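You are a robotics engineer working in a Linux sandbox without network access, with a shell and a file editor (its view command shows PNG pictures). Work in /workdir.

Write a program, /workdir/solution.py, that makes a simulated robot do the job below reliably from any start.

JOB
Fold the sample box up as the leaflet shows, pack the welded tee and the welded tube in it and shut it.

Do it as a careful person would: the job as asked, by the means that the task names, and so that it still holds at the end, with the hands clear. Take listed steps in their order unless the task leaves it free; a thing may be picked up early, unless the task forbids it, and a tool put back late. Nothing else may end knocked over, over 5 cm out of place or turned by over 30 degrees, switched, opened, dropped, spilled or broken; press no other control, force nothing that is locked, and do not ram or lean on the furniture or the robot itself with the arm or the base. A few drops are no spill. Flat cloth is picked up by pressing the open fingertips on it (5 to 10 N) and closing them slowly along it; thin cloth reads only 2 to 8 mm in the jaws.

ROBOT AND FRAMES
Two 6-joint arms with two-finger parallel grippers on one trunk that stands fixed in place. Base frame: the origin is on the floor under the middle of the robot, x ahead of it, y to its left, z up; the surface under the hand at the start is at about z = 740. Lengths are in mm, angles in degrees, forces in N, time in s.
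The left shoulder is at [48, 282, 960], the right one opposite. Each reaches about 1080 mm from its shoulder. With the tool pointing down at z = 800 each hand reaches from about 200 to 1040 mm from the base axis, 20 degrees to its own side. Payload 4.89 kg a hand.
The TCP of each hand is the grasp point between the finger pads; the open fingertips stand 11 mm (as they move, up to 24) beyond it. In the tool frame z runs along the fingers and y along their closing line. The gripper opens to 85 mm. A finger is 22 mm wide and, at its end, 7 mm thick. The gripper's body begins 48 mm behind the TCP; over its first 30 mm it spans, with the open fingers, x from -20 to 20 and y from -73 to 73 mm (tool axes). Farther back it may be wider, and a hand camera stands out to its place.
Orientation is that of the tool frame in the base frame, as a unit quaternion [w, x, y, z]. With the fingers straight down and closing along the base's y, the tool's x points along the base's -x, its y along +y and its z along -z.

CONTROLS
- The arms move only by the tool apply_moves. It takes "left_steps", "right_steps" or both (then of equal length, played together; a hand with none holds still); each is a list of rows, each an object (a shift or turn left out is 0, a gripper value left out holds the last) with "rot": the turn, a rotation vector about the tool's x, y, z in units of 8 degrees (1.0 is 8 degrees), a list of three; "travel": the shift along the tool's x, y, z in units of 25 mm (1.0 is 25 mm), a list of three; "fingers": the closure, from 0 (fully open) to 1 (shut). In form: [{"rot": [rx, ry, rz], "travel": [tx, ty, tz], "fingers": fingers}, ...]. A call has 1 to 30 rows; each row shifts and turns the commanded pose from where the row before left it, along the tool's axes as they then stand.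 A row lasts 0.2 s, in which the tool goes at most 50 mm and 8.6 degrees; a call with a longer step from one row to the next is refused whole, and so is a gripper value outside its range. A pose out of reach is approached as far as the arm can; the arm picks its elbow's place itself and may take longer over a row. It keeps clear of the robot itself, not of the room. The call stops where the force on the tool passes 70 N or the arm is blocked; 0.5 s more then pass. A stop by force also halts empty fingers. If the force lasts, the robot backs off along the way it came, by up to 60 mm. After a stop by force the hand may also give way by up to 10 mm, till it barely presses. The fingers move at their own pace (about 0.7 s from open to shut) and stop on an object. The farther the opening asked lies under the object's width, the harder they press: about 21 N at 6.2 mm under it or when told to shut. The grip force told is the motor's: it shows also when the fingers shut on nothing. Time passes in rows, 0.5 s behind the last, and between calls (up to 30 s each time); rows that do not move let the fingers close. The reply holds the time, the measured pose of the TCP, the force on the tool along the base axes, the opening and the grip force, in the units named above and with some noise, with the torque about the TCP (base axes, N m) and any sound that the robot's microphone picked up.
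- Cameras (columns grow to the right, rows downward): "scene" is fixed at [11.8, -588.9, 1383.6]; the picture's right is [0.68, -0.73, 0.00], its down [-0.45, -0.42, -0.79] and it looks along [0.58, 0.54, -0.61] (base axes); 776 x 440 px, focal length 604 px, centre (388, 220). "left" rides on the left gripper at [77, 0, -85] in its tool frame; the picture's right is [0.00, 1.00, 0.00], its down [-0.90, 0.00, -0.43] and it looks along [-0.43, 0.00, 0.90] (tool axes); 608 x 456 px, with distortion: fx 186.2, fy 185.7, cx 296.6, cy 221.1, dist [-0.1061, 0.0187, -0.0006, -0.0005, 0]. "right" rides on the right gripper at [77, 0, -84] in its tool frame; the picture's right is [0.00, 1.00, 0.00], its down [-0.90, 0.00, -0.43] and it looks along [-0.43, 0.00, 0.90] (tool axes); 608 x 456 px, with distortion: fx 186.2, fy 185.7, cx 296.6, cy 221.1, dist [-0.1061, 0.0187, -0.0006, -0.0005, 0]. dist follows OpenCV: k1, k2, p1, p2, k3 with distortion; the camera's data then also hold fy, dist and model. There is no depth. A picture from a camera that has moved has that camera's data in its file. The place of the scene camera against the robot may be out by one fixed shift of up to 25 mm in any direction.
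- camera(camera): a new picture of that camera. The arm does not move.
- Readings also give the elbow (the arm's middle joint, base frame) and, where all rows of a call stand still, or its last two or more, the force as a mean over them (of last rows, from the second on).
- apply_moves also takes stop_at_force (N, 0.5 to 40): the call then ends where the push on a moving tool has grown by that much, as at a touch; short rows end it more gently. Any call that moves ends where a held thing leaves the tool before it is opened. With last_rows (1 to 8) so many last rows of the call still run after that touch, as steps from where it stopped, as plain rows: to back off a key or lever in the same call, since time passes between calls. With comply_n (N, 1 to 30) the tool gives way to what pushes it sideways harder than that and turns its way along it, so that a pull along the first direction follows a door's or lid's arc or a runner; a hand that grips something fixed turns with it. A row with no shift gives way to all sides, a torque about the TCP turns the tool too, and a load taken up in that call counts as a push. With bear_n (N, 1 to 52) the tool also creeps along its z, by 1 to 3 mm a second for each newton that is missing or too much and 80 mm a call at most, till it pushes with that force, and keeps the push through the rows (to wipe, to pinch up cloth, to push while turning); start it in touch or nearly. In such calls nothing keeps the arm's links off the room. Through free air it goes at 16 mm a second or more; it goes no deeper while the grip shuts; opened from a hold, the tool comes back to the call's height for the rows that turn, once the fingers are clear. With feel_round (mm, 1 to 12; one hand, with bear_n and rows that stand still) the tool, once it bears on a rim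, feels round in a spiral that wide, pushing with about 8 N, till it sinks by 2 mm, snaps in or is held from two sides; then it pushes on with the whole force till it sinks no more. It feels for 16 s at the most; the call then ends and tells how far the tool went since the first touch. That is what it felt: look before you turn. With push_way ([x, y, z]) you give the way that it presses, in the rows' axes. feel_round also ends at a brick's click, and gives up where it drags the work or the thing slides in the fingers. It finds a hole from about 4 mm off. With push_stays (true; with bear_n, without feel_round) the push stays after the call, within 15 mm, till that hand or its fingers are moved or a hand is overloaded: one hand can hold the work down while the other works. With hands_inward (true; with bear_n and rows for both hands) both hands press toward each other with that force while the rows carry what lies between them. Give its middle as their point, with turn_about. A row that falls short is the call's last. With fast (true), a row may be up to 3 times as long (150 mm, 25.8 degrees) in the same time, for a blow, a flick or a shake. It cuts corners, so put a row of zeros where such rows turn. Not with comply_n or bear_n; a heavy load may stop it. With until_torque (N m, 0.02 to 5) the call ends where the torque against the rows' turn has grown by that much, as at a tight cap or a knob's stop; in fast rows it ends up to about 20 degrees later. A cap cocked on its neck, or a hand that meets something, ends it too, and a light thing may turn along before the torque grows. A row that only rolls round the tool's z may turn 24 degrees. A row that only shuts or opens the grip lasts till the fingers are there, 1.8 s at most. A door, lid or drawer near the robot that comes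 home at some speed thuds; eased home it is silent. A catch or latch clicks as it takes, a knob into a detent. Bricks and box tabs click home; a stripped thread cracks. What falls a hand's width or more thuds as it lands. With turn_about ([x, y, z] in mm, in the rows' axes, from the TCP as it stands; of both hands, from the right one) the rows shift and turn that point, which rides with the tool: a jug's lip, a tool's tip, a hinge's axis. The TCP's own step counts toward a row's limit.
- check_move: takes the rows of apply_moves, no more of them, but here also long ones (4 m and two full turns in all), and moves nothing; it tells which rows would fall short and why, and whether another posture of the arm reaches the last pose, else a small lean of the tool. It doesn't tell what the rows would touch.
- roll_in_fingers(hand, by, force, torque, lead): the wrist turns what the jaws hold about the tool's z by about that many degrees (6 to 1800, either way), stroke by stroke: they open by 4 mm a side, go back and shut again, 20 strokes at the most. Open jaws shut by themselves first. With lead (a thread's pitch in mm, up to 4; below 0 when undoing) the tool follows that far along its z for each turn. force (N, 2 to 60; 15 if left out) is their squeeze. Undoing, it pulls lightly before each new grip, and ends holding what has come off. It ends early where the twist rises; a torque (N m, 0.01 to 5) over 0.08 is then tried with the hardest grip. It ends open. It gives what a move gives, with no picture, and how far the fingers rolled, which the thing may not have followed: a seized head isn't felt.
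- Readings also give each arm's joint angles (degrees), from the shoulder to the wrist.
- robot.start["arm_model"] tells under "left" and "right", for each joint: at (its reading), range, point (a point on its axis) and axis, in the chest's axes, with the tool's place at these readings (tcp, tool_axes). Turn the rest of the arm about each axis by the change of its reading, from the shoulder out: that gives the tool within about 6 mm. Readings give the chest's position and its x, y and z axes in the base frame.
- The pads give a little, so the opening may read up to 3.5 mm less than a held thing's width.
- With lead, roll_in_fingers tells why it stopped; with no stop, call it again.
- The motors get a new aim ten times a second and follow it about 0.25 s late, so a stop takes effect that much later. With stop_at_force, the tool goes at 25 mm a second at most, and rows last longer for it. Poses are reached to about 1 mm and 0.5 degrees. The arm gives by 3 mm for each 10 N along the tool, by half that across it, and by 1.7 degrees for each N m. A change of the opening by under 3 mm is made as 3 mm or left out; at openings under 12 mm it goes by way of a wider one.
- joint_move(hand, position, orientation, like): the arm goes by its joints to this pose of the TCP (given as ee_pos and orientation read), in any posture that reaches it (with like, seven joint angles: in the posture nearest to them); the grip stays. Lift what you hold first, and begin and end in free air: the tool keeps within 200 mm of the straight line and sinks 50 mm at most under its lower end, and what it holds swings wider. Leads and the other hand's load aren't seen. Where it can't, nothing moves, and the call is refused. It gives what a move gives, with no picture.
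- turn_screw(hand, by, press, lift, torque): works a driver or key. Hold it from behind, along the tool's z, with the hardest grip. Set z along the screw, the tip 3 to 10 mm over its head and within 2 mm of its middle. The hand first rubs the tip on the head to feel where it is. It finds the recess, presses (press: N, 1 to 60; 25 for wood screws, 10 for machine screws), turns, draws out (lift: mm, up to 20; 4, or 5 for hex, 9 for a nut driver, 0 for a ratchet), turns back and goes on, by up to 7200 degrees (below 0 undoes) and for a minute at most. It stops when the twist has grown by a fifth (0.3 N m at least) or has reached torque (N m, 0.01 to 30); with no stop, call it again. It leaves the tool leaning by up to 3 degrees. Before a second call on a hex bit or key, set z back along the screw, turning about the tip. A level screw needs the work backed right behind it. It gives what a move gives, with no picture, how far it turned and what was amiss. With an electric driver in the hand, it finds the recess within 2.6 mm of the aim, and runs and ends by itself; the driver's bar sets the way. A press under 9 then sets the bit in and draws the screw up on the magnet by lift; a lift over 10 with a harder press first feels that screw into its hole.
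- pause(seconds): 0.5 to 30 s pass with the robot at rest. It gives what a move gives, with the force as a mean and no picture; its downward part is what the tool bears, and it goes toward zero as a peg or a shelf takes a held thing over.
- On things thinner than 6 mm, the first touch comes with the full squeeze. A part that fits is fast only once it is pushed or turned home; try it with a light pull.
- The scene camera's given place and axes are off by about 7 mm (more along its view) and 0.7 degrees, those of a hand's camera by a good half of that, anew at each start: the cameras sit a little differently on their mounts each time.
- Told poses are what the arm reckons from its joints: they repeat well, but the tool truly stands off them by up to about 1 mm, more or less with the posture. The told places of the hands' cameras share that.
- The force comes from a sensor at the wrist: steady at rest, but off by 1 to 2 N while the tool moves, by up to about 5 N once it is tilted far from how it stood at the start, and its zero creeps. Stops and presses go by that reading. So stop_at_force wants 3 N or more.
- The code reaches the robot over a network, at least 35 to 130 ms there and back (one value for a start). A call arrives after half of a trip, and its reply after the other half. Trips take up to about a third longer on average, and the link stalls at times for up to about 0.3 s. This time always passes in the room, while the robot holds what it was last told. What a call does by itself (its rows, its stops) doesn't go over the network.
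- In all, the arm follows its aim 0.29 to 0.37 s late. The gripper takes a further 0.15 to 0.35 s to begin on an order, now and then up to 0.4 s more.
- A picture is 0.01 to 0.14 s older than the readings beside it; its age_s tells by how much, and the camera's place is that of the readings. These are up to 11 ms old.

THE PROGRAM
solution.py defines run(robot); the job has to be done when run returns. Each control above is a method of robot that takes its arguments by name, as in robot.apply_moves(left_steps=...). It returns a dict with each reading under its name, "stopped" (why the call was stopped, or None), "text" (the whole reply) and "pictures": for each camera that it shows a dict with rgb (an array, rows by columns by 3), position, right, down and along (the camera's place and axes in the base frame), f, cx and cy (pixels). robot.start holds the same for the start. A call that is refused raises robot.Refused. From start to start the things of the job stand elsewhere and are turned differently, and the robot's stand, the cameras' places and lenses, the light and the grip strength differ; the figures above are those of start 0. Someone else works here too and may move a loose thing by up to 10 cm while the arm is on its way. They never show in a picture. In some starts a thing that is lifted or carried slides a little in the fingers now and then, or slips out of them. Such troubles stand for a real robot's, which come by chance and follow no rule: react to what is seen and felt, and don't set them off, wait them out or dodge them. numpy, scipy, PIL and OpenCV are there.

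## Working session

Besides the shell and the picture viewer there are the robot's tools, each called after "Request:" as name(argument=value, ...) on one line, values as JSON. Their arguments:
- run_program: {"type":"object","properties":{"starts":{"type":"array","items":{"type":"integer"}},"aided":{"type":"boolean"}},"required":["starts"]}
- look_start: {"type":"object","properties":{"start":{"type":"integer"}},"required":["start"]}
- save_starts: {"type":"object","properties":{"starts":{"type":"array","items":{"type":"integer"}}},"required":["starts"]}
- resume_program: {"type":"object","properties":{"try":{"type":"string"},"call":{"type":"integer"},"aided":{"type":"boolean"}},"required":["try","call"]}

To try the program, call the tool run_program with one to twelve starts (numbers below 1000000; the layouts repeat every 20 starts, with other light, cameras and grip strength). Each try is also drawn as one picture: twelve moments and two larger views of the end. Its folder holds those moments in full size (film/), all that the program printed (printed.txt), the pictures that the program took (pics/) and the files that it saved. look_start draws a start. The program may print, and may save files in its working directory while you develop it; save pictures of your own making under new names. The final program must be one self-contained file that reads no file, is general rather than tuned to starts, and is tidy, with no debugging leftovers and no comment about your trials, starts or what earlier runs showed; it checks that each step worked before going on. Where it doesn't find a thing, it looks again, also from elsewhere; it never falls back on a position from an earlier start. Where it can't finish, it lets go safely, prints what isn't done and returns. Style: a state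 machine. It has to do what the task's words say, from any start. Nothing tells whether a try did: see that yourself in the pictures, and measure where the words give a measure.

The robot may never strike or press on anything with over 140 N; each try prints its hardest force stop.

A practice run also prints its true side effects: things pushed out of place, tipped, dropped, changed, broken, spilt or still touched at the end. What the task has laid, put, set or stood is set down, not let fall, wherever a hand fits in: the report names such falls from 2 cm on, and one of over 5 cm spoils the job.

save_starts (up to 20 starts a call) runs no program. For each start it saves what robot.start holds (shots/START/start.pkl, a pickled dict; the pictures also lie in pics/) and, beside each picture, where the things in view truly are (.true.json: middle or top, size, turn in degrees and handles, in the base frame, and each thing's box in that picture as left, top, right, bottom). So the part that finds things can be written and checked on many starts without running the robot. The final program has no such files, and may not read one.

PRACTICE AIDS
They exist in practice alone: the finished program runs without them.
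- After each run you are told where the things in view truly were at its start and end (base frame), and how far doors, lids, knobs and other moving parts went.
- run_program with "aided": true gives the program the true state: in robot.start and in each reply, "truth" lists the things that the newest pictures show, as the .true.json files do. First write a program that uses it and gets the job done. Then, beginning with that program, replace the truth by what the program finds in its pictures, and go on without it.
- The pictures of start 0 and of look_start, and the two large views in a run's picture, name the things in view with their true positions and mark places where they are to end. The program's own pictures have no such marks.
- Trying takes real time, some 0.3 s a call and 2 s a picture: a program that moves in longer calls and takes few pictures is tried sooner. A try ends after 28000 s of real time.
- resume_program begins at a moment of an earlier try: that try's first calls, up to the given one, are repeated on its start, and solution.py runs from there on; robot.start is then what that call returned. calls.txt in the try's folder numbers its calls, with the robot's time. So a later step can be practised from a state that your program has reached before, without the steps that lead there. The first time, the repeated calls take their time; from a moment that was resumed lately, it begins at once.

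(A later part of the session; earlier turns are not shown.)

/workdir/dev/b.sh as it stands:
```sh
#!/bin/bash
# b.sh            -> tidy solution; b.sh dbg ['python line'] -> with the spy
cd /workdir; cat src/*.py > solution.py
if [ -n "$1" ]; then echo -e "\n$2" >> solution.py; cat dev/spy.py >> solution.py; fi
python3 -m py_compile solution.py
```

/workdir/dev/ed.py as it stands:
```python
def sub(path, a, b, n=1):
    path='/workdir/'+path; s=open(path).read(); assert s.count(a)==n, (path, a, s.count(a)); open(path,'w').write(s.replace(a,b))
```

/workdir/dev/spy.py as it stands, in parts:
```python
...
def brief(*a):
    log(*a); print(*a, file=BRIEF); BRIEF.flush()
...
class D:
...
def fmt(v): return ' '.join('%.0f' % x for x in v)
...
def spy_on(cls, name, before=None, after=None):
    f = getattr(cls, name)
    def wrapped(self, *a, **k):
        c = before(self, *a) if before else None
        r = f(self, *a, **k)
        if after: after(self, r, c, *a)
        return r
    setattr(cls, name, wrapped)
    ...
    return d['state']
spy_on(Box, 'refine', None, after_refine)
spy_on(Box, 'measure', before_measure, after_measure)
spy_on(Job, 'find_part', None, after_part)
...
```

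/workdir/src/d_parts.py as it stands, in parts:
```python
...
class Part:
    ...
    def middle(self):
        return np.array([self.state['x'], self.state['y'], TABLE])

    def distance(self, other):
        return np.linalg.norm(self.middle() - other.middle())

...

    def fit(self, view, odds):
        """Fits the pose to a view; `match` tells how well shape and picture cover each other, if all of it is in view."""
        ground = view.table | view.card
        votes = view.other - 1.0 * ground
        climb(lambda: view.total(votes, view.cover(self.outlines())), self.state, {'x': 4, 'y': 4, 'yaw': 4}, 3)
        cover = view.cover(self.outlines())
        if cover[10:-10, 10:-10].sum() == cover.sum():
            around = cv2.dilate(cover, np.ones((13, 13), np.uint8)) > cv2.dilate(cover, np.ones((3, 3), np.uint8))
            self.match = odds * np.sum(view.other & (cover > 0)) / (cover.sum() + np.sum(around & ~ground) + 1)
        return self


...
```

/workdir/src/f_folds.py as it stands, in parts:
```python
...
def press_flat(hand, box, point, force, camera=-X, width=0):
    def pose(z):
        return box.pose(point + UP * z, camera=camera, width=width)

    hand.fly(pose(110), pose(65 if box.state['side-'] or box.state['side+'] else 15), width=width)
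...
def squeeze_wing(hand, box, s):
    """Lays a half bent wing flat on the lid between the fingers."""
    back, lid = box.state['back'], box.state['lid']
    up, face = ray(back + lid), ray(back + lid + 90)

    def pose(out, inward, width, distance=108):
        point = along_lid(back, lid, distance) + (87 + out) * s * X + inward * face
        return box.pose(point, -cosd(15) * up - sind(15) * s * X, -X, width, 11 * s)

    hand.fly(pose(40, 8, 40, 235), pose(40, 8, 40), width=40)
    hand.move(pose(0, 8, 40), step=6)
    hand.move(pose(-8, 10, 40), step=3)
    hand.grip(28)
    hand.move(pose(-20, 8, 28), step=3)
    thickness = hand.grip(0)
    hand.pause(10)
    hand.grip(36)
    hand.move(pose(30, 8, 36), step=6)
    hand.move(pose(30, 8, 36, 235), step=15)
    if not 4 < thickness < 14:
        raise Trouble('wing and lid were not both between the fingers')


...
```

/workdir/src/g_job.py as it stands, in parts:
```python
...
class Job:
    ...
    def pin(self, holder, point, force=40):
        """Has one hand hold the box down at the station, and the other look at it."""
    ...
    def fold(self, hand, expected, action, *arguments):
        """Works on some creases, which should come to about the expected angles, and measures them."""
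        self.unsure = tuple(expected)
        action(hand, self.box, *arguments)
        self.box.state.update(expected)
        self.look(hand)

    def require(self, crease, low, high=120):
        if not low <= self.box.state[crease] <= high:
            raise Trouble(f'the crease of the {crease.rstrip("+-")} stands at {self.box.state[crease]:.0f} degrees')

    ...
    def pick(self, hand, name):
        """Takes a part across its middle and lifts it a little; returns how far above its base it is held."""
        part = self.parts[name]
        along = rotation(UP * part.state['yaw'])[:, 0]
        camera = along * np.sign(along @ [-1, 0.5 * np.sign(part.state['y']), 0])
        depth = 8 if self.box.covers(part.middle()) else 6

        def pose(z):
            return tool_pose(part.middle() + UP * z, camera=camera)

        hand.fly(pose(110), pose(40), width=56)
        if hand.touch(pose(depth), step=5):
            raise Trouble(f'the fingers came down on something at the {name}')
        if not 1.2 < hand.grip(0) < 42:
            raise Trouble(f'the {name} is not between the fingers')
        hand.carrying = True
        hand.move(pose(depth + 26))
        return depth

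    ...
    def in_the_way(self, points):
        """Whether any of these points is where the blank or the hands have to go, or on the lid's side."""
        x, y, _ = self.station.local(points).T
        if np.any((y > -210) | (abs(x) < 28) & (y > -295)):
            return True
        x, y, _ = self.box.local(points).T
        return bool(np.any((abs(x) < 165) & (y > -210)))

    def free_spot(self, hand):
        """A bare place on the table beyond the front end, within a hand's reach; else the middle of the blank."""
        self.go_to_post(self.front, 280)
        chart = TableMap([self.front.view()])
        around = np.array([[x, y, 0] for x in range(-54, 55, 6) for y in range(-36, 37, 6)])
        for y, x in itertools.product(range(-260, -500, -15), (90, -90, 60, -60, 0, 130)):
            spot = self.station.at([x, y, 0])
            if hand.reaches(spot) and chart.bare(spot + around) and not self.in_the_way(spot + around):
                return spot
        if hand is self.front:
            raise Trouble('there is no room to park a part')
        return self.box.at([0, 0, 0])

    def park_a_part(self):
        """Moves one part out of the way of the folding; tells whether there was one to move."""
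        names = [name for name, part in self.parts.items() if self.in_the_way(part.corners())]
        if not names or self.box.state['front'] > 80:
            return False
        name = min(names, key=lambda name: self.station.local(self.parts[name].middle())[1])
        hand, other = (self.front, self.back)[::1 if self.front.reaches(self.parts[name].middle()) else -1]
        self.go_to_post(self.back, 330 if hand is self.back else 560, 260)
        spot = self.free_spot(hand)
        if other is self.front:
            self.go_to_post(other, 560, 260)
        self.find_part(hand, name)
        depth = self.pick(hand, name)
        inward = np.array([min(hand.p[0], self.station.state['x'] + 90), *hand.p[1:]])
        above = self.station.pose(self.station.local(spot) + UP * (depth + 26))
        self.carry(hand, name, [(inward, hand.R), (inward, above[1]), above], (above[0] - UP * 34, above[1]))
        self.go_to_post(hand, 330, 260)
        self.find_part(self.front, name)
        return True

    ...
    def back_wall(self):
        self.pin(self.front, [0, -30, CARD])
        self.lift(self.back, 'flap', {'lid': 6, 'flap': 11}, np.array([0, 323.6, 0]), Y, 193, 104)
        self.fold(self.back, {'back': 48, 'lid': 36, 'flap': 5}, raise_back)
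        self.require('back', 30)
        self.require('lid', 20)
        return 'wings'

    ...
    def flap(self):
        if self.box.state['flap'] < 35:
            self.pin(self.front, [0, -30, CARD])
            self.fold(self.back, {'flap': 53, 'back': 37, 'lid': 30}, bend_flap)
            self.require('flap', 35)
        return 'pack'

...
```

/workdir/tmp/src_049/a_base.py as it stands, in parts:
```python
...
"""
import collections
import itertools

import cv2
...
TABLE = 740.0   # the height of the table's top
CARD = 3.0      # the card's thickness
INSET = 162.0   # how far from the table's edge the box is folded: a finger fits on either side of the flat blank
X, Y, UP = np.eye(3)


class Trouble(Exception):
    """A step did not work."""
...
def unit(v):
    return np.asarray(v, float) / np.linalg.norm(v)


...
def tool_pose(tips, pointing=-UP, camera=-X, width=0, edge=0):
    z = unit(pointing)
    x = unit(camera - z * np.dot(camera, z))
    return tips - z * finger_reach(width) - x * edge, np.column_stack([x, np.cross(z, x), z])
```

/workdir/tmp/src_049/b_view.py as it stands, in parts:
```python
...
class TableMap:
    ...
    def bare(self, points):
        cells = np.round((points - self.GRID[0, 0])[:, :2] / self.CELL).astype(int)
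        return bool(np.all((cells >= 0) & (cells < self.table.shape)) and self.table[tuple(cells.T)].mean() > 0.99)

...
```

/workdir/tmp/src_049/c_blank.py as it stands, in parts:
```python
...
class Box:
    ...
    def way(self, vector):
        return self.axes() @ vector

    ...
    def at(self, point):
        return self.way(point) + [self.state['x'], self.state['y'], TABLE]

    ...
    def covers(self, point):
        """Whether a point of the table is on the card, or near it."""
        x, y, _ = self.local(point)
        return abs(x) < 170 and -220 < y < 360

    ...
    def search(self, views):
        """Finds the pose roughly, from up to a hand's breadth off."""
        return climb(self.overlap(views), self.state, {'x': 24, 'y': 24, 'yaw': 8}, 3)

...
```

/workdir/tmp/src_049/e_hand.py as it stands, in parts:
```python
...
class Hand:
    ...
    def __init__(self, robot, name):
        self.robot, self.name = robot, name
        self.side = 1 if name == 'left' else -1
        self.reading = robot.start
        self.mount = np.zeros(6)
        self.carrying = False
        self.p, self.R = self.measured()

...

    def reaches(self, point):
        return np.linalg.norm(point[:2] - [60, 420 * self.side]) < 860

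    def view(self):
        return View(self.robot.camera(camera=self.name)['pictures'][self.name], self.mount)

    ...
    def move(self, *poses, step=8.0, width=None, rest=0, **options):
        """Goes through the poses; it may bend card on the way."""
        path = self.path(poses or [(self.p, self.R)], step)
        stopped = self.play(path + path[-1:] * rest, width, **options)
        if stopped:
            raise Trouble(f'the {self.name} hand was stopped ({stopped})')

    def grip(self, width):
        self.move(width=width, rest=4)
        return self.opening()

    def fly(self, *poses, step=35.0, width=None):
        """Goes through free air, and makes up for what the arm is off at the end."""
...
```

```bash
cd /workdir; PYTHONPATH=dev python3 - <<'E'
from ed import sub
g='src/g_job.py'; f='src/f_folds.py'; e='src/e_hand.py'
sub(e,'''    def reaches(self, point):
        return np.linalg.norm(point[:2] - [60, 420 * self.side]) < 860
''','''    def distance(self, point):
        """How far a point of the table is from the arm's first axis."""
        return np.linalg.norm(point - self.foot)

    def downward(self, point):
        """How to point the fingers to get down to the table: with a slight lean where the elbow would fold too far."""
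        return -UP + unit(self.foot - point) * np.clip((NEAR - self.distance(point)) / 250, 0, 0.2)
''')
sub(e,'''        self.reading = robot.start
''','''        self.foot = np.array([60, 420 * self.side, TABLE])
        self.reading = robot.start
''')
sub('src/a_base.py','''X, Y, UP = np.eye(3)
''','''NEAR, FAR = 305.0, 860.0   # how near to and how far from its first axis an arm reaches straight down to the table
X, Y, UP = np.eye(3)
''')
sub(f,'''        return box.pose(point + UP * z, camera=camera, width=width)
''','''        return tool_pose(box.at(point + UP * z), hand.downward(box.at(point)), box.way(camera), width)
''')
sub(g,'''            if hand.reaches(spot) and chart.bare(spot + around) and not self.in_the_way(spot + around):
''','''            in_reach = self.front.distance(spot) > NEAR and hand.distance(spot) < FAR
            if in_reach and chart.bare(spot + around) and not self.in_the_way(spot + around):
''')
sub(g,"self.front.reaches(self.parts[name].middle())","self.front.distance(self.parts[name].middle()) < FAR")
sub(g,'''        depth = 8 if self.box.covers(part.middle()) else 6

        def pose(z):
            return tool_pose(part.middle() + UP * z, camera=camera)
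''','''        pointing = hand.downward(part.middle())
        depth = (8 if self.box.covers(part.middle()) else 6) + 28 * np.linalg.norm(pointing[:2])

        def pose(z):
            return tool_pose(part.middle() + UP * z, pointing, camera)
''')
sub(g,'''        if not 1.2 < hand.grip(0) < 42:
''','''        now = copy.deepcopy(part).fit(hand.view())
        if now.match < 0.5 or now.distance(part) > 10:
            raise Trouble(f'the {name} is no longer where it was seen')
        if not 1.2 < hand.grip(0) < 42:
''')
sub('src/a_base.py',"import collections\n","import collections\nimport copy\n")
sub('src/d_parts.py',"def fit(self, view, odds):","def fit(self, view, odds=1):")
sub(f,'''    hand.fly(pose(40, 8, 40, 235), pose(40, 8, 40), width=40)
    hand.move(pose(0, 8, 40), step=6)
    hand.move(pose(-8, 10, 40), step=3)
    hand.grip(28)
''','''    hand.fly(pose(40, 5, 46, 235), pose(40, 5, 46), width=46)
    hand.move(pose(0, 5, 46), step=6)
    hand.move(pose(-8, 7, 46), step=3)
    hand.move(pose(-8, 10, 28), step=1.5, width=28, rest=3)
''')
sub(g,'''        if self.box.state['flap'] < 35:
            self.pin(self.front, [0, -30, CARD])
            self.fold(self.back, {'flap': 53, 'back': 37, 'lid': 30}, bend_flap)
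            self.require('flap', 35)
''','''        self.pin(self.front, [0, -30, CARD])
        self.fold(self.back, {'flap': 53, 'back': 37, 'lid': 30}, bend_flap)
        self.require('flap', 35)
''')
sub('dev/spy.py',"spy_on(Box, 'refine', None, after_refine)","""spy_on(Box, 'refine', None, after_refine)
spy_on(Part, 'fit', lambda p, *a: dict(p.state), lambda p, r, c, view, *a: a or brief('#%d pregrip m%.2f moved %s' % (D.n, p.match, fmt(np.subtract(list(p.state.values()), list(c.values()))))))""")
E
dev/b.sh dbg "LIMIT=3"
```

```text
(no output)
```

Request:
run_program(starts=[119,118,100,102,104], aided=true)

```text
start 119: the program ran to its end; ended at 1136 s after 485 calls; force stops 0; side effects: none; picture: runs/051_start119/film.png
truly, at the start (base frame, mm): sample box middle [428.0, 109.0, 741.0], turned 22.0 degrees; welded tee middle [576.0, -271.0, 750.0], turned 50.0 degrees; sample box inside top [428.0, 111.0, 743.0], turned 22.0 degrees; welded tube middle [515.0, 446.0, 750.0], turned -58.0 degrees; sample box inner wall middle [489.0, -41.0, 741.0], turned to -0.0 degrees (shut 90.0, open 0.0); sample box wall top middle [478.0, -15.0, 741.0], turned to -0.0 degrees (shut 90.0, open 0.0); sample box front wall middle [468.0, 11.0, 741.0], turned to -0.0 degrees (shut 90.0, open 0.0); sample box right lid wing middle [448.0, 344.0, 741.0], turned to 0.0 degrees (shut 90.0, open 0.0); sample box right front ear middle [576.0, 53.0, 741.0], turned to -0.0 degrees (shut 90.0, open 0.0); leaflet middle [710.0, 145.0, 873.0], turned -91.0 degrees; sample box right back ear middle [497.0, 251.0, 741.0], turned to 0.0 degrees (shut 90.0, open 0.0); sample box left front ear middle [361.0, -34.0, 741.0], turned to -0.0 degrees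 (shut 90.0, open 0.0); sample box right side middle [536.0, 153.0, 741.0], turned to 0.0 degrees (shut 90.0, open 0.0); yellow plug middle [443.0, 676.0, 748.0], turned -90.0 degrees; sample box lid middle [351.0, 302.0, 741.0], turned to -0.0 degrees (shut 90.0, open 0.0); sample box lid flap middle [315.0, 391.0, 741.0], turned to 0.0 degrees (shut 90.0, open 0.0)
truly, at the end (base frame, mm): sample box middle [426.0, 2.0, 741.0], turned 1.0 degrees; sample box inside top [426.0, 4.0, 743.0], turned 1.0 degrees; sample box wall top middle [427.0, -76.0, 791.0], turned to 86.9 degrees (shut 90.0, open 0.0); sample box front wall middle [427.0, -80.0, 766.0], turned to 89.4 degrees (shut 90.0, open 0.0); sample box inner wall middle [427.0, -72.0, 767.0], turned to 92.2 degrees (shut 90.0, open 0.0); sample box lid flap middle [427.0, -68.0, 767.0], turned to 85.9 degrees (shut 90.0, open 0.0); sample box lid middle [426.0, 9.0, 789.0], turned to 93.8 degrees (shut 90.0, open 0.0); sample box right side middle [518.0, 4.0, 766.0], turned to 89.5 degrees (shut 90.0, open 0.0); sample box left lid wing middle [343.0, 5.0, 770.0], turned to 102.4 degrees (shut 90.0, open 0.0); sample box left side middle [334.0, 1.0, 766.0], turned to 89.5 degrees (shut 90.0, open 0.0); sample box back wall middle [425.0, 85.0, 766.0], turned to 87.6 degrees (shut 90.0, open 0.0); leaflet middle [710.0, 145.0, 873.0], turned -91.0 degrees
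truly, parts that move: sample box inner wall turns from 90 (shut) to 0 (open) degrees: -0 at the start, -2.5 to 108.8 on the way, 92.2 at the end; sample box wall top turns from 90 (shut) to 0 (open) degrees: -0 at the start, -0 to 98.5 on the way, 86.9 at the end; sample box front wall turns from 90 (shut) to 0 (open) degrees: -0 at the start, -0.2 to 90.5 on the way, 89.4 at the end; sample box right lid wing turns from 90 (shut) to 0 (open) degrees: 0 at the start, 0 to 172 on the way, 102.5 at the end; sample box right front ear turns from 90 (shut) to 0 (open) degrees: -0 at the start, -62.4 to 155.4 on the way, 89.6 at the end; sample box right back ear turns from 90 (shut) to 0 (open) degrees: 0 at the start, -62.4 to 158.4 on the way, 89.5 at the end; sample box left front ear turns from 90 (shut) to 0 (open) degrees: -0 at the start, -68.7 to 156.7 on the way, 89.6 at the end; sample box right side turns from 90 (shut) to 0 (open) degrees: 0 at the start, 0 to 155.8 on the way, 89.5 at the end
Could not make room for the folding: the fingers came down on something at the tube.
The box is folded, packed and shut.

start 118: the program ran to its end; ended at 1123 s after 442 calls; force stops 0; side effects: none; picture: runs/051_start118/film.png
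truly, at the start (base frame, mm): sample box middle [394.0, 18.0, 741.0], turned 17.0 degrees; welded tee middle [628.0, -315.0, 750.0], turned -76.0 degrees; sample box inside top [394.0, 20.0, 743.0], turned 17.0 degrees; welded tube middle [455.0, 382.0, 750.0], turned -95.0 degrees; leaflet middle [707.0, 61.0, 873.0], turned -88.0 degrees; sample box inner wall middle [440.0, -137.0, 741.0], turned to -0.0 degrees (shut 90.0, open 0.0); sample box wall top middle [433.0, -110.0, 741.0], turned to -0.0 degrees (shut 90.0, open 0.0); sample box right front ear middle [536.0, -52.0, 741.0], turned to -0.0 degrees (shut 90.0, open 0.0); sample box front wall middle [425.0, -84.0, 741.0], turned to -0.0 degrees (shut 90.0, open 0.0); sample box right back ear middle [475.0, 153.0, 741.0], turned to 0.0 degrees (shut 90.0, open 0.0); sample box right lid wing middle [436.0, 250.0, 741.0], turned to 0.0 degrees (shut 90.0, open 0.0); sample box right side middle [506.0, 51.0, 741.0], turned to 0.0 degrees (shut 90.0, open 0.0); sample box left front ear middle [314.0, -118.0, 741.0], turned to -0.0 degrees (shut 90.0, open 0.0); sample box lid middle [335.0, 217.0, 741.0], turned to -0.0 degrees (shut 90.0, open 0.0); sample box back wall middle [364.0, 120.0, 741.0], turned to -0.0 degrees (shut 90.0, open 0.0); sample box lid flap middle [308.0, 309.0, 741.0], turned to 0.0 degrees (shut 90.0, open 0.0)
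truly, at the end (base frame, mm): sample box middle [426.0, 0.0, 741.0], turned 0.0 degrees; sample box inside top [426.0, 2.0, 743.0], turned 0.0 degrees; sample box wall top middle [426.0, -78.0, 790.0], turned to 92.1 degrees (shut 90.0, open 0.0); sample box front wall middle [426.0, -82.0, 766.0], turned to 89.4 degrees (shut 90.0, open 0.0); sample box inner wall middle [426.0, -75.0, 766.0], turned to 87.1 degrees (shut 90.0, open 0.0); sample box lid flap middle [426.0, -70.0, 767.0], turned to 85.9 degrees (shut 90.0, open 0.0); sample box lid middle [425.0, 7.0, 789.0], turned to 93.8 degrees (shut 90.0, open 0.0); sample box right side middle [517.0, 0.0, 766.0], turned to 89.5 degrees (shut 90.0, open 0.0); sample box left lid wing middle [343.0, 4.0, 770.0], turned to 102.5 degrees (shut 90.0, open 0.0); sample box left side middle [334.0, 0.0, 766.0], turned to 89.5 degrees (shut 90.0, open 0.0); sample box back wall middle [425.0, 83.0, 766.0], turned to 87.6 degrees (shut 90.0, open 0.0); leaflet middle [707.0, 61.0, 873.0], turned -88.0 degrees
truly, parts that move: sample box inner wall turns from 90 (shut) to 0 (open) degrees: -0 at the start, -4.1 to 110 on the way, 87.1 at the end; sample box wall top turns from 90 (shut) to 0 (open) degrees: -0 at the start, -0 to 98.4 on the way, 92.1 at the end; sample box right front ear turns from 90 (shut) to 0 (open) degrees: -0 at the start, -68.1 to 156.8 on the way, 89.6 at the end; sample box front wall turns from 90 (shut) to 0 (open) degrees: -0 at the start, -0.2 to 90.6 on the way, 89.4 at the end; sample box right back ear turns from 90 (shut) to 0 (open) degrees: 0 at the start, -68 to 156.4 on the way, 89.4 at the end; sample box right lid wing turns from 90 (shut) to 0 (open) degrees: 0 at the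 start, -0.3 to 172 on the way, 102.5 at the end; sample box right side turns from 90 (shut) to 0 (open) degrees: 0 at the start, 0 to 157.5 on the way, 89.5 at the end; sample box left front ear turns from 90 (shut) to 0 (open) degrees: -0 at the start, -64.9 to 158.9 on the way, 89.6 at the end
The box is folded, packed and shut.

start 100: the program ran to its end; ended at 1138 s after 472 calls; force stops 1, the hardest at 70 N; side effects: none; picture: runs/051_start100/film.png
truly, at the start (base frame, mm): sample box middle [448.0, -33.0, 741.0], turned -20.0 degrees; welded tee middle [546.0, -344.0, 750.0], turned -30.0 degrees; sample box inside top [448.0, -31.0, 743.0], turned -20.0 degrees; welded tube middle [487.0, 327.0, 750.0], turned -147.0 degrees; sample box lid middle [518.0, 162.0, 741.0], turned to 0.0 degrees (shut 90.0, open 0.0); sample box right lid wing middle [619.0, 130.0, 741.0], turned to 0.0 degrees (shut 90.0, open 0.0); sample box lid flap middle [550.0, 253.0, 741.0], turned to 0.0 degrees (shut 90.0, open 0.0); sample box back wall middle [484.0, 67.0, 741.0], turned to -0.0 degrees (shut 90.0, open 0.0); sample box left lid wing middle [419.0, 201.0, 741.0], turned to 0.0 degrees (shut 90.0, open 0.0); sample box right back ear middle [593.0, 28.0, 741.0], turned to 0.0 degrees (shut 90.0, open 0.0); sample box left back ear middle [374.0, 106.0, 741.0], turned to 0.0 degrees (shut 90.0, open 0.0); leaflet middle [754.0, -13.0, 873.0], turned -89.0 degrees; sample box right front ear middle [521.0, -173.0, 741.0], turned to -0.0 degrees (shut 90.0, open 0.0); sample box right side middle [557.0, -72.0, 741.0], turned to 0.0 degrees (shut 90.0, open 0.0); sample box inner wall middle [393.0, -185.0, 741.0], turned to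 0.0 degrees (shut 90.0, open 0.0); sample box wall top middle [403.0, -159.0, 741.0], turned to -0.0 degrees (shut 90.0, open 0.0)
truly, at the end (base frame, mm): sample box inside top [477.0, -32.0, 743.0], turned -1.0 degrees; sample box wall top middle [475.0, -112.0, 791.0], turned to 90.4 degrees (shut 90.0, open 0.0); sample box front wall middle [475.0, -115.0, 766.0], turned to 89.4 degrees (shut 90.0, open 0.0); sample box inner wall middle [475.0, -108.0, 766.0], turned to 88.8 degrees (shut 90.0, open 0.0); sample box lid flap middle [475.0, -104.0, 766.0], turned to 85.8 degrees (shut 90.0, open 0.0); sample box lid middle [477.0, -26.0, 788.0], turned to 94.0 degrees (shut 90.0, open 0.0); sample box right side middle [568.0, -35.0, 766.0], turned to 89.5 degrees (shut 90.0, open 0.0); sample box left lid wing middle [394.0, -27.0, 770.0], turned to 102.4 degrees (shut 90.0, open 0.0); sample box left side middle [385.0, -32.0, 766.0], turned to 89.5 degrees (shut 90.0, open 0.0); sample box back wall middle [478.0, 49.0, 766.0], turned to 87.6 degrees (shut 90.0, open 0.0); leaflet middle [754.0, -13.0, 873.0], turned -89.0 degrees; yellow plug middle [493.0, 626.0, 748.0], turned -90.0 degrees
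truly, parts that move: sample box lid turns from 90 (shut) to 0 (open) degrees: 0 at the start, -0.3 to 94 on the way, 94 at the end; sample box right lid wing turns from 90 (shut) to 0 (open) degrees: 0 at the start, 0 to 172 on the way, 102.5 at the end; sample box lid flap turns from 90 (shut) to 0 (open) degrees: 0 at the start, -5.9 to 99.5 on the way, 85.8 at the end; sample box back wall turns from 90 (shut) to 0 (open) degrees: -0 at the start, -0 to 90.5 on the way, 87.6 at the end; sample box left lid wing turns from 90 (shut) to 0 (open) degrees: 0 at the start, -0.4 to 172 on the way, 102.4 at the end; sample box right back ear turns from 90 (shut) to 0 (open) degrees: 0 at the start, -68 to 155.7 on the way, 89.4 at the end; sample box left back ear turns from 90 (shut) to 0 (open) degrees: 0 at the start, -67.2 to 159.4 on the way, 89.4 at the end; sample box right front ear turns from 90 (shut) to 0 (open) degrees: -0 at the start, -68.1 to 157.7 on the way, 89.6 at the end
Could not stand the side walls up: the left hand was stopped (stopped in row 3 (right hand): the force on the tool passed its limit at 70 N (the readings are from after the stop); the commanded pose is now the measured one).
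The box is folded, packed and shut.

start 102: the program ran to its end; ended at 1045 s after 439 calls; force stops 0; side effects: none; picture: runs/051_start102/film.png
truly, at the start (base frame, mm): sample box middle [408.0, 65.0, 741.0], turned 5.0 degrees; welded tee middle [607.0, -299.0, 750.0], turned -19.0 degrees; sample box inside top [408.0, 67.0, 743.0], turned 5.0 degrees; welded tube middle [490.0, 498.0, 750.0], turned 15.0 degrees; sample box right front ear middle [533.0, -32.0, 741.0], turned to -0.0 degrees (shut 90.0, open 0.0); sample box inner wall middle [422.0, -96.0, 741.0], turned to 0.0 degrees (shut 90.0, open 0.0); sample box wall top middle [420.0, -69.0, 741.0], turned to -0.0 degrees (shut 90.0, open 0.0); leaflet middle [720.0, 46.0, 873.0], turned -92.0 degrees; sample box front wall middle [417.0, -41.0, 741.0], turned to -0.0 degrees (shut 90.0, open 0.0); sample box right lid wing middle [495.0, 284.0, 741.0], turned to 0.0 degrees (shut 90.0, open 0.0); sample box right side middle [524.0, 75.0, 741.0], turned to 0.0 degrees (shut 90.0, open 0.0); sample box right back ear middle [514.0, 180.0, 741.0], turned to 0.0 degrees (shut 90.0, open 0.0); sample box lid middle [390.0, 271.0, 741.0], turned to 0.0 degrees (shut 90.0, open 0.0); sample box lid flap middle [381.0, 368.0, 741.0], turned to 0.0 degrees (shut 90.0, open 0.0); sample box back wall middle [399.0, 171.0, 741.0], turned to -0.0 degrees (shut 90.0, open 0.0); sample box left front ear middle [302.0, -52.0, 741.0], turned to -0.0 degrees (shut 90.0, open 0.0)
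truly, at the end (base frame, mm): sample box inside top [428.0, 8.0, 743.0], turned 0.0 degrees; sample box wall top middle [428.0, -73.0, 791.0], turned to 89.5 degrees (shut 90.0, open 0.0); sample box front wall middle [428.0, -76.0, 766.0], turned to 89.4 degrees (shut 90.0, open 0.0); sample box inner wall middle [428.0, -69.0, 766.0], turned to 89.7 degrees (shut 90.0, open 0.0); sample box lid flap middle [428.0, -64.0, 766.0], turned to 85.8 degrees (shut 90.0, open 0.0); sample box lid middle [428.0, 13.0, 788.0], turned to 93.9 degrees (shut 90.0, open 0.0); sample box right side middle [520.0, 6.0, 766.0], turned to 89.7 degrees (shut 90.0, open 0.0); sample box left lid wing middle [345.0, 10.0, 770.0], turned to 102.4 degrees (shut 90.0, open 0.0); sample box left side middle [336.0, 6.0, 766.0], turned to 89.5 degrees (shut 90.0, open 0.0); sample box back wall middle [428.0, 89.0, 766.0], turned to 87.6 degrees (shut 90.0, open 0.0); leaflet middle [720.0, 46.0, 873.0], turned -92.0 degrees
truly, parts that move: sample box right front ear turns from 90 (shut) to 0 (open) degrees: -0 at the start, -69.2 to 158.4 on the way, 89.6 at the end; sample box inner wall turns from 90 (shut) to 0 (open) degrees: 0 at the start, -4.2 to 109.4 on the way, 89.7 at the end; sample box wall top turns from 90 (shut) to 0 (open) degrees: -0 at the start, -0 to 98.4 on the way, 89.5 at the end; sample box front wall turns from 90 (shut) to 0 (open) degrees: -0 at the start, -0.2 to 90.5 on the way, 89.4 at the end; sample box right lid wing turns from 90 (shut) to 0 (open) degrees: 0 at the start, 0 to 172 on the way, 102.6 at the end; sample box right side turns from 90 (shut) to 0 (open) degrees: 0 at the start, 0 to 157.9 on the way, 89.7 at the end; sample box right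 back ear turns from 90 (shut) to 0 (open) degrees: 0 at the start, -69.1 to 160.2 on the way, 89.4 at the end; sample box lid turns from 90 (shut) to 0 (open) degrees: 0 at the start, -0.3 to 93.9 on the way, 93.9 at the end
Could not pack the tee and the tube: the tee is no longer where it was seen.
The box is folded, packed and shut.

start 104: the program ran to its end; ended at 1083 s after 439 calls; force stops 0; side effects: none; picture: runs/051_start104/film.png
truly, at the start (base frame, mm): sample box middle [600.0, -7.0, 741.0], turned 16.0 degrees; welded tee middle [682.0, -359.0, 750.0], turned 163.0 degrees; sample box inside top [600.0, -5.0, 743.0], turned 16.0 degrees; welded tube middle [712.0, 364.0, 750.0], turned -1.0 degrees; sample box right lid wing middle [644.0, 225.0, 741.0], turned to 0.0 degrees (shut 90.0, open 0.0); sample box lid flap middle [516.0, 285.0, 741.0], turned to 0.0 degrees (shut 90.0, open 0.0); sample box lid middle [543.0, 192.0, 741.0], turned to 0.0 degrees (shut 90.0, open 0.0); sample box left front ear middle [518.0, -142.0, 741.0], turned to -0.0 degrees (shut 90.0, open 0.0); sample box right back ear middle [683.0, 127.0, 741.0], turned to 0.0 degrees (shut 90.0, open 0.0); sample box inner wall middle [645.0, -162.0, 741.0], turned to 0.0 degrees (shut 90.0, open 0.0); sample box wall top middle [637.0, -136.0, 741.0], turned to -0.0 degrees (shut 90.0, open 0.0); sample box front wall middle [630.0, -109.0, 741.0], turned to -0.0 degrees (shut 90.0, open 0.0); sample box back wall middle [571.0, 95.0, 741.0], turned to -0.0 degrees (shut 90.0, open 0.0); sample box left side middle [489.0, -39.0, 741.0], turned to 0.0 degrees (shut 90.0, open 0.0); sample box left lid wing middle [440.0, 166.0, 741.0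], turned to 0.0 degrees (shut 90.0, open 0.0); sample box right side middle [712.0, 25.0, 741.0], turned to 0.0 degrees (shut 90.0, open 0.0)
truly, at the end (base frame, mm): sample box middle [578.0, -8.0, 741.0], turned 1.0 degrees; sample box inside top [578.0, -7.0, 743.0], turned 1.0 degrees; sample box wall top middle [579.0, -87.0, 791.0], turned to 88.5 degrees (shut 90.0, open 0.0); sample box front wall middle [579.0, -90.0, 766.0], turned to 89.4 degrees (shut 90.0, open 0.0); sample box inner wall middle [579.0, -83.0, 767.0], turned to 90.6 degrees (shut 90.0, open 0.0); sample box lid flap middle [579.0, -79.0, 766.0], turned to 85.8 degrees (shut 90.0, open 0.0); sample box lid middle [578.0, -1.0, 788.0], turned to 94.0 degrees (shut 90.0, open 0.0); sample box right side middle [669.0, -7.0, 766.0], turned to 89.5 degrees (shut 90.0, open 0.0); sample box left lid wing middle [495.0, -6.0, 770.0], turned to 102.5 degrees (shut 90.0, open 0.0); sample box left side middle [486.0, -10.0, 766.0], turned to 89.5 degrees (shut 90.0, open 0.0); sample box back wall middle [576.0, 74.0, 766.0], turned to 87.6 degrees (shut 90.0, open 0.0); leaflet middle [864.0, -8.0, 873.0], turned -85.0 degrees; yellow plug middle [593.0, 626.0, 748.0], turned -90.0 degrees
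truly, parts that move: sample box right lid wing turns from 90 (shut) to 0 (open) degrees: 0 at the start, -0.1 to 172 on the way, 102.7 at the end; sample box lid flap turns from 90 (shut) to 0 (open) degrees: 0 at the start, -5.9 to 100.2 on the way, 85.8 at the end; sample box lid turns from 90 (shut) to 0 (open) degrees: 0 at the start, -0.3 to 94 on the way, 94 at the end; sample box left front ear turns from 90 (shut) to 0 (open) degrees: -0 at the start, -68.1 to 159.6 on the way, 89.6 at the end; sample box right back ear turns from 90 (shut) to 0 (open) degrees: 0 at the start, -66.6 to 155.7 on the way, 89.4 at the end; sample box inner wall turns from 90 (shut) to 0 (open) degrees: 0 at the start, -5.1 to 109.4 on the way, 90.6 at the end; sample box wall top turns from 90 (shut) to 0 (open) degrees: -0 at the start, -0 to 98.4 on the way, 88.5 at the end; sample box front wall turns from 90 (shut) to 0 (open) degrees: -0 at the start, -0.2 to 90.6 on the way, 89.4 at the end
The box is folded, packed and shut.
```

```bash
cd /workdir; grep -B10 -A1 "TROUBLE" runs/051_start100/log.txt | cut -c1-150; echo; grep -B4 "TROUBLE" runs/051_start119/log.txt runs/051_start102/log.txt -h| cut -c1-150; grep -h pregrip runs/051*/brief.txt | tr '\n' ';'; echo; grep -h "hold.bear\|fold.scoop\|scoop.bear" runs/05[01]*/log.txt | python3 -c "
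import sys,re,collections
for l in sys.stdin:
    m=re.search(r'(\S+) \S tip.* F (\S+) (\S+) (\S+) w(\d+) oF (\S+) (\S+) (\S+)',l)
    if float(m[4])>44 or float(m[8])>46 or 'hold' in m[1] and not 69<=int(m[5])<=74: print(l[:130])
"
```

```text
#105 186s hop.fly l tip 35 150 171 F -0 -0 0 w85 oF 0 0 1 |  
#106 190s hold.fly r tip 13 -25 70 F -1 2 2 w68 oF -0 -0 0 |  
#107 194s hold.touch r tip 13 -25 9 F -0 1 2 w68 oF 0 -0 -0 |  ['stopped in row 14 (right hand): the force on the tool changed by as mu']
#108 196s hold.bear r tip 14 -25 8 F -5 4 39 w72 oF -0 -0 -0 |  
#109 196s look B q1.00 464,-30/0.1 x-0.6 y+0.5 yaw+0.1 
#110 201s scoop.fly l tip -154 10 9 F 1 -0 -0 w0 oF -3 4 39 |  
#111 204s scoop.touch l tip -153 10 -0 F -0 -0 0 w0 oF -3 4 40 |  ['stopped in row 10 (left hand): the force on the tool changed by as muc']
#112 205s fold.scoop l tip -146 10 -0 F -1 1 1 w0 oF -3 4 40 |  
#113 207s scoop.bear l tip -144 10 -0 F -15 -1 5 w0 oF -3 4 39 |  
#114 208s scoop.bear l tip -143 10 -0 F -0 -1 -0 w0 oF -1 -1 10 | @468,-30,741/0/0 ['stopped in row 3 (right hand): the force on the tool passed its l
#114 TROUBLE the left hand was stopped (stopped in row 3 (right hand): the force on the tool passed its limit at 70 N (the readings are from after the
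#115 pause | 

#39 62s hop.fly l tip 179 289 130 F -0 -0 1 w85 oF 0 -0 0 |  
#40 part tube m0.91 515 444 122 err 0 -2 -0
#41 65s pick.fly l tip 205 279 45 F -1 -0 1 w56 oF -0 -1 -0 | tube@521,469,750/-58/0 
#42 67s pick.touch l tip 205 279 14 F -1 0 1 w56 oF 0 -0 -0 | tube@531,512,750/-59/0 ['stopped in row 7 (left hand): the force on the tool changed by 
#42 TROUBLE the fingers came down on something at the tube
--
#371 part tee m0.97 606 -298 160 err -1 1 -1
#372 906s pick.fly r tip 176 -305 45 F -0 -0 0 w56 oF 0 -1 -1 | tee@590,-313,750/-22/0 
#373 908s pick.touch r tip 175 -304 10 F -0 0 0 w56 oF 0 -0 -0 | tee@551,-345,750/-24/0 
#374 pregrip m0.00 moved 140 -116 44
#374 TROUBLE the tee is no longer where it was seen
#42 pregrip m0.95 moved -2 0 -1;#418 pregrip m0.99 moved 2 0 -0;#432 pregrip m0.96 moved -1 0 0;#44 pregrip m0.97 moved 1 1 2;#374 pregrip m0.00 moved 140 -116 44;#386 pregrip m0.98 moved 1 1 0;#400 pregrip m0.98 moved -0 0 0;#42 pregrip m0.97 moved 0 0 -1;#385 pregrip m0.99 moved 2 -0 0;#399 pregrip m0.95 moved 1 0 -1;#43 pregrip m0.97 moved 0 0 0;#388 pregrip m0.85 moved -2 0 2;#403 pregrip m0.98 moved 1 1 1;#57 pregrip m0.97 moved -1 0 1;#429 pregrip m0.98 moved -1 0 0;#444 pregrip m0.95 moved 0 0 0;
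```

```bash
cd /workdir
dev/b.sh; python3 -m pyflakes solution.py 2>/dev/null | head; awk 'length>130' solution.py | wc -l; wc solution.py; grep -n "import" solution.py
```

```text
1
 1395  7689 62260 solution.py
7:import collections
8:import copy
9:import itertools
11:import cv2
12:import numpy as np
13:from scipy.spatial.transform import Rotation
14:from scipy.stats import siegelslopes
```

Request:
run_program(starts=[211,216,208,212,214,215,201,205,207,213])

```text
start 211: the program ran to its end; ended at 1127 s after 459 calls; force stops 0; side effects: none; picture: runs/052_start211/film.png
truly, at the start (base frame, mm): sample box middle [557.0, 40.0, 741.0], turned -13.0 degrees; welded tee middle [535.0, -240.0, 750.0], turned -29.0 degrees; sample box inside top [558.0, 42.0, 743.0], turned -13.0 degrees; welded tube middle [792.0, 351.0, 750.0], turned -170.0 degrees; sample box lid middle [603.0, 243.0, 741.0], turned to 0.0 degrees (shut 90.0, open 0.0); sample box left lid wing middle [500.0, 269.0, 741.0], turned to 0.0 degrees (shut 90.0, open 0.0); sample box lid flap middle [624.0, 337.0, 741.0], turned to 0.0 degrees (shut 90.0, open 0.0); sample box back wall middle [580.0, 144.0, 741.0], turned to -0.0 degrees (shut 90.0, open 0.0); sample box right lid wing middle [707.0, 223.0, 741.0], turned to 0.0 degrees (shut 90.0, open 0.0); sample box left back ear middle [467.0, 169.0, 741.0], turned to 0.0 degrees (shut 90.0, open 0.0); sample box right back ear middle [694.0, 118.0, 741.0], turned to 0.0 degrees (shut 90.0, open 0.0); sample box left side middle [444.0, 66.0, 741.0], turned to 0.0 degrees (shut 90.0, open 0.0); sample box right side middle [671.0, 15.0, 741.0], turned to 0.0 degrees (shut 90.0, open 0.0); sample box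 right front ear middle [647.0, -90.0, 741.0], turned to -0.0 degrees (shut 90.0, open 0.0); sample box inner wall middle [522.0, -117.0, 741.0], turned to 0.0 degrees (shut 90.0, open 0.0); sample box wall top middle [528.0, -91.0, 741.0], turned to -0.0 degrees (shut 90.0, open 0.0)
truly, at the end (base frame, mm): sample box inside top [578.0, 2.0, 743.0], turned -2.0 degrees; sample box wall top middle [575.0, -78.0, 791.0], turned to 85.9 degrees (shut 90.0, open 0.0); sample box front wall middle [575.0, -81.0, 766.0], turned to 89.4 degrees (shut 90.0, open 0.0); sample box inner wall middle [575.0, -74.0, 767.0], turned to 93.2 degrees (shut 90.0, open 0.0); sample box lid flap middle [576.0, -70.0, 766.0], turned to 85.7 degrees (shut 90.0, open 0.0); sample box lid middle [578.0, 8.0, 788.0], turned to 94.0 degrees (shut 90.0, open 0.0); sample box right side middle [670.0, -3.0, 766.0], turned to 89.5 degrees (shut 90.0, open 0.0); sample box left lid wing middle [495.0, 8.0, 770.0], turned to 102.7 degrees (shut 90.0, open 0.0); sample box left side middle [486.0, 4.0, 766.0], turned to 89.5 degrees (shut 90.0, open 0.0); sample box back wall middle [581.0, 83.0, 766.0], turned to 87.6 degrees (shut 90.0, open 0.0); leaflet middle [870.0, -19.0, 873.0], turned -94.0 degrees
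truly, parts that move: sample box lid turns from 90 (shut) to 0 (open) degrees: 0 at the start, -0.3 to 94 on the way, 94 at the end; sample box left lid wing turns from 90 (shut) to 0 (open) degrees: 0 at the start, -0.4 to 172 on the way, 102.7 at the end; sample box lid flap turns from 90 (shut) to 0 (open) degrees: 0 at the start, -5.7 to 98.6 on the way, 85.7 at the end; sample box back wall turns from 90 (shut) to 0 (open) degrees: -0 at the start, -0 to 90.5 on the way, 87.6 at the end; sample box right lid wing turns from 90 (shut) to 0 (open) degrees: 0 at the start, 0 to 172 on the way, 102.6 at the end; sample box left back ear turns from 90 (shut) to 0 (open) degrees: 0 at the start, -68.9 to 157.2 on the way, 89.5 at the end; sample box right back ear turns from 90 (shut) to 0 (open) degrees: 0 at the start, -62.8 to 158.2 on the way, 89.4 at the end; sample box left side turns from 90 (shut) to 0 (open) degrees: 0 at the start, 0 to 157.8 on the way, 89.5 at the end
The box is folded, packed and shut.

start 216: the program ran to its end; ended at 1146 s after 472 calls; force stops 0; side effects: none; picture: runs/052_start216/film.png
truly, at the start (base frame, mm): sample box middle [426.0, 16.0, 741.0], turned 9.0 degrees; welded tee middle [423.0, -209.0, 750.0], turned 172.0 degrees; sample box inside top [425.0, 18.0, 743.0], turned 9.0 degrees; welded tube middle [478.0, 397.0, 750.0], turned -27.0 degrees; leaflet middle [711.0, 12.0, 873.0], turned -86.0 degrees; sample box right front ear middle [557.0, -72.0, 741.0], turned to -0.0 degrees (shut 90.0, open 0.0); sample box right lid wing middle [497.0, 241.0, 741.0], turned to 0.0 degrees (shut 90.0, open 0.0); sample box inner wall middle [451.0, -143.0, 741.0], turned to 0.0 degrees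 (shut 90.0, open 0.0); sample box wall top middle [447.0, -116.0, 741.0], turned to -0.0 degrees (shut 90.0, open 0.0); sample box front wall middle [442.0, -89.0, 741.0], turned to -0.0 degrees (shut 90.0, open 0.0); sample box lid flap middle [378.0, 316.0, 741.0], turned to 0.0 degrees (shut 90.0, open 0.0); yellow plug middle [443.0, 676.0, 748.0], turned -90.0 degrees; sample box right back ear middle [524.0, 139.0, 741.0], turned to 0.0 degrees (shut 90.0, open 0.0); sample box right side middle [540.0, 34.0, 741.0], turned to 0.0 degrees (shut 90.0, open 0.0); sample box lid middle [393.0, 221.0, 741.0], turned to 0.0 degrees (shut 90.0, open 0.0)
truly, at the end (base frame, mm): sample box inside top [426.0, -1.0, 743.0], turned 1.0 degrees; sample box wall top middle [427.0, -82.0, 790.0], turned to 92.8 degrees (shut 90.0, open 0.0); sample box front wall middle [427.0, -85.0, 766.0], turned to 89.4 degrees (shut 90.0, open 0.0); sample box inner wall middle [427.0, -78.0, 766.0], turned to 86.4 degrees (shut 90.0, open 0.0); sample box lid flap middle [427.0, -73.0, 766.0], turned to 85.8 degrees (shut 90.0, open 0.0); sample box lid middle [426.0, 4.0, 789.0], turned to 93.9 degrees (shut 90.0, open 0.0); sample box right side middle [518.0, -2.0, 766.0], turned to 89.5 degrees (shut 90.0, open 0.0); sample box left lid wing middle [343.0, 0.0, 770.0], turned to 102.5 degrees (shut 90.0, open 0.0); sample box left side middle [334.0, -5.0, 766.0], turned to 89.5 degrees (shut 90.0, open 0.0); sample box back wall middle [425.0, 79.0, 766.0], turned to 87.6 degrees (shut 90.0, open 0.0); leaflet middle [711.0, 12.0, 873.0], turned -86.0 degrees
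truly, parts that move: sample box right front ear turns from 90 (shut) to 0 (open) degrees: -0 at the start, -66.2 to 156 on the way, 89.6 at the end; sample box right lid wing turns from 90 (shut) to 0 (open) degrees: 0 at the start, 0 to 172 on the way, 102.7 at the end; sample box inner wall turns from 90 (shut) to 0 (open) degrees: 0 at the start, -3.9 to 108.7 on the way, 86.4 at the end; sample box wall top turns from 90 (shut) to 0 (open) degrees: -0 at the start, -0 to 98.4 on the way, 92.8 at the end; sample box front wall turns from 90 (shut) to 0 (open) degrees: -0 at the start, -0.2 to 90.6 on the way, 89.4 at the end; sample box lid flap turns from 90 (shut) to 0 (open) degrees: 0 at the start, -3.6 to 97.9 on the way, 85.8 at the end; sample box right back ear turns from 90 (shut) to 0 (open) degrees: 0 at the start, -66.1 to 158.5 on the way, 89.4 at the end; sample box right side turns from 90 (shut) to 0 (open) degrees: 0 at the start, 0 to 156.9 on the way, 89.5 at the end
Could not pack the tee and the tube: the right hand was stopped (stopped in row 15 (right hand): the held thing left the tool; the commanded pose is now the measured one).
The box is folded, packed and shut.

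start 208: the program ran to its end; ended at 1180 s after 489 calls; force stops 0; side effects: none; picture: runs/052_start208/film.png
truly, at the start (base frame, mm): sample box middle [575.0, -95.0, 741.0], turned -12.0 degrees; welded tee middle [609.0, -363.0, 750.0], turned -34.0 degrees; sample box inside top [575.0, -94.0, 743.0], turned -12.0 degrees; welded tube middle [590.0, 335.0, 750.0], turned 25.0 degrees; sample box left lid wing middle [515.0, 132.0, 741.0], turned to 0.0 degrees (shut 90.0, open 0.0); sample box lid middle [618.0, 108.0, 741.0], turned to 0.0 degrees (shut 90.0, open 0.0); sample box left back ear middle [483.0, 32.0, 741.0], turned to 0.0 degrees (shut 90.0, open 0.0); sample box lid flap middle [638.0, 202.0, 741.0], turned to 0.0 degrees (shut 90.0, open 0.0); sample box back wall middle [597.0, 9.0, 741.0], turned to -0.0 degrees (shut 90.0, open 0.0); sample box right lid wing middle [722.0, 89.0, 741.0], turned to 0.0 degrees (shut 90.0, open 0.0); sample box inner wall middle [542.0, -253.0, 741.0], turned to 0.0 degrees (shut 90.0, open 0.0); sample box wall top middle [547.0, -227.0, 741.0], turned to -0.0 degrees (shut 90.0, open 0.0); sample box front wall middle [553.0, -199.0, 741.0], turned to -0.0 degrees (shut 90.0, open 0.0); sample box right front ear middle [666.0, -224.0, 741.0], turned to -0.0 degrees (shut 90.0, open 0.0); sample box left side middle [461.0, -71.0, 741.0], turned to 0.0 degrees (shut 90.0, open 0.0); sample box right back ear middle [710.0, -16.0, 741.0], turned to 0.0 degrees (shut 90.0, open 0.0)
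truly, at the end (base frame, mm): sample box inside top [579.0, -51.0, 743.0], turned -1.0 degrees; sample box wall top middle [577.0, -131.0, 791.0], turned to 88.4 degrees (shut 90.0, open 0.0); sample box front wall middle [577.0, -135.0, 766.0], turned to 89.4 degrees (shut 90.0, open 0.0); sample box inner wall middle [577.0, -127.0, 767.0], turned to 90.8 degrees (shut 90.0, open 0.0); sample box lid flap middle [577.0, -123.0, 767.0], turned to 85.9 degrees (shut 90.0, open 0.0); sample box lid middle [579.0, -46.0, 789.0], turned to 93.8 degrees (shut 90.0, open 0.0); sample box right side middle [670.0, -55.0, 766.0], turned to 89.5 degrees (shut 90.0, open 0.0); sample box left lid wing middle [496.0, -47.0, 770.0], turned to 102.5 degrees (shut 90.0, open 0.0); sample box left side middle [487.0, -51.0, 766.0], turned to 89.5 degrees (shut 90.0, open 0.0); sample box back wall middle [580.0, 30.0, 766.0], turned to 87.6 degrees (shut 90.0, open 0.0); leaflet middle [872.0, -38.0, 873.0], turned -88.0 degrees; yellow plug middle [593.0, 626.0, 748.0], turned -90.0 degrees
truly, parts that move: sample box left lid wing turns from 90 (shut) to 0 (open) degrees: 0 at the start, -0.2 to 172 on the way, 102.5 at the end; sample box lid turns from 90 (shut) to 0 (open) degrees: 0 at the start, -0.3 to 93.8 on the way, 93.8 at the end; sample box left back ear turns from 90 (shut) to 0 (open) degrees: 0 at the start, -69.9 to 159.2 on the way, 89.5 at the end; sample box lid flap turns from 90 (shut) to 0 (open) degrees: 0 at the start, -4.3 to 98.6 on the way, 85.9 at the end; sample box back wall turns from 90 (shut) to 0 (open) degrees: -0 at the start, -0 to 90.5 on the way, 87.6 at the end; sample box right lid wing turns from 90 (shut) to 0 (open) degrees: 0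 at the start, -0.5 to 172 on the way, 102.7 at the end; sample box inner wall turns from 90 (shut) to 0 (open) degrees: 0 at the start, -1.8 to 108.4 on the way, 90.8 at the end; sample box wall top turns from 90 (shut) to 0 (open) degrees: -0 at the start, -0 to 98.3 on the way, 88.4 at the end
Could not make room for the folding: the fingers came down on something at the tube.
The box is folded, packed and shut.

start 212: the program ran to its end; ended at 147 s after 103 calls; force stops 0; side effects: none; picture: runs/052_start212/film.png
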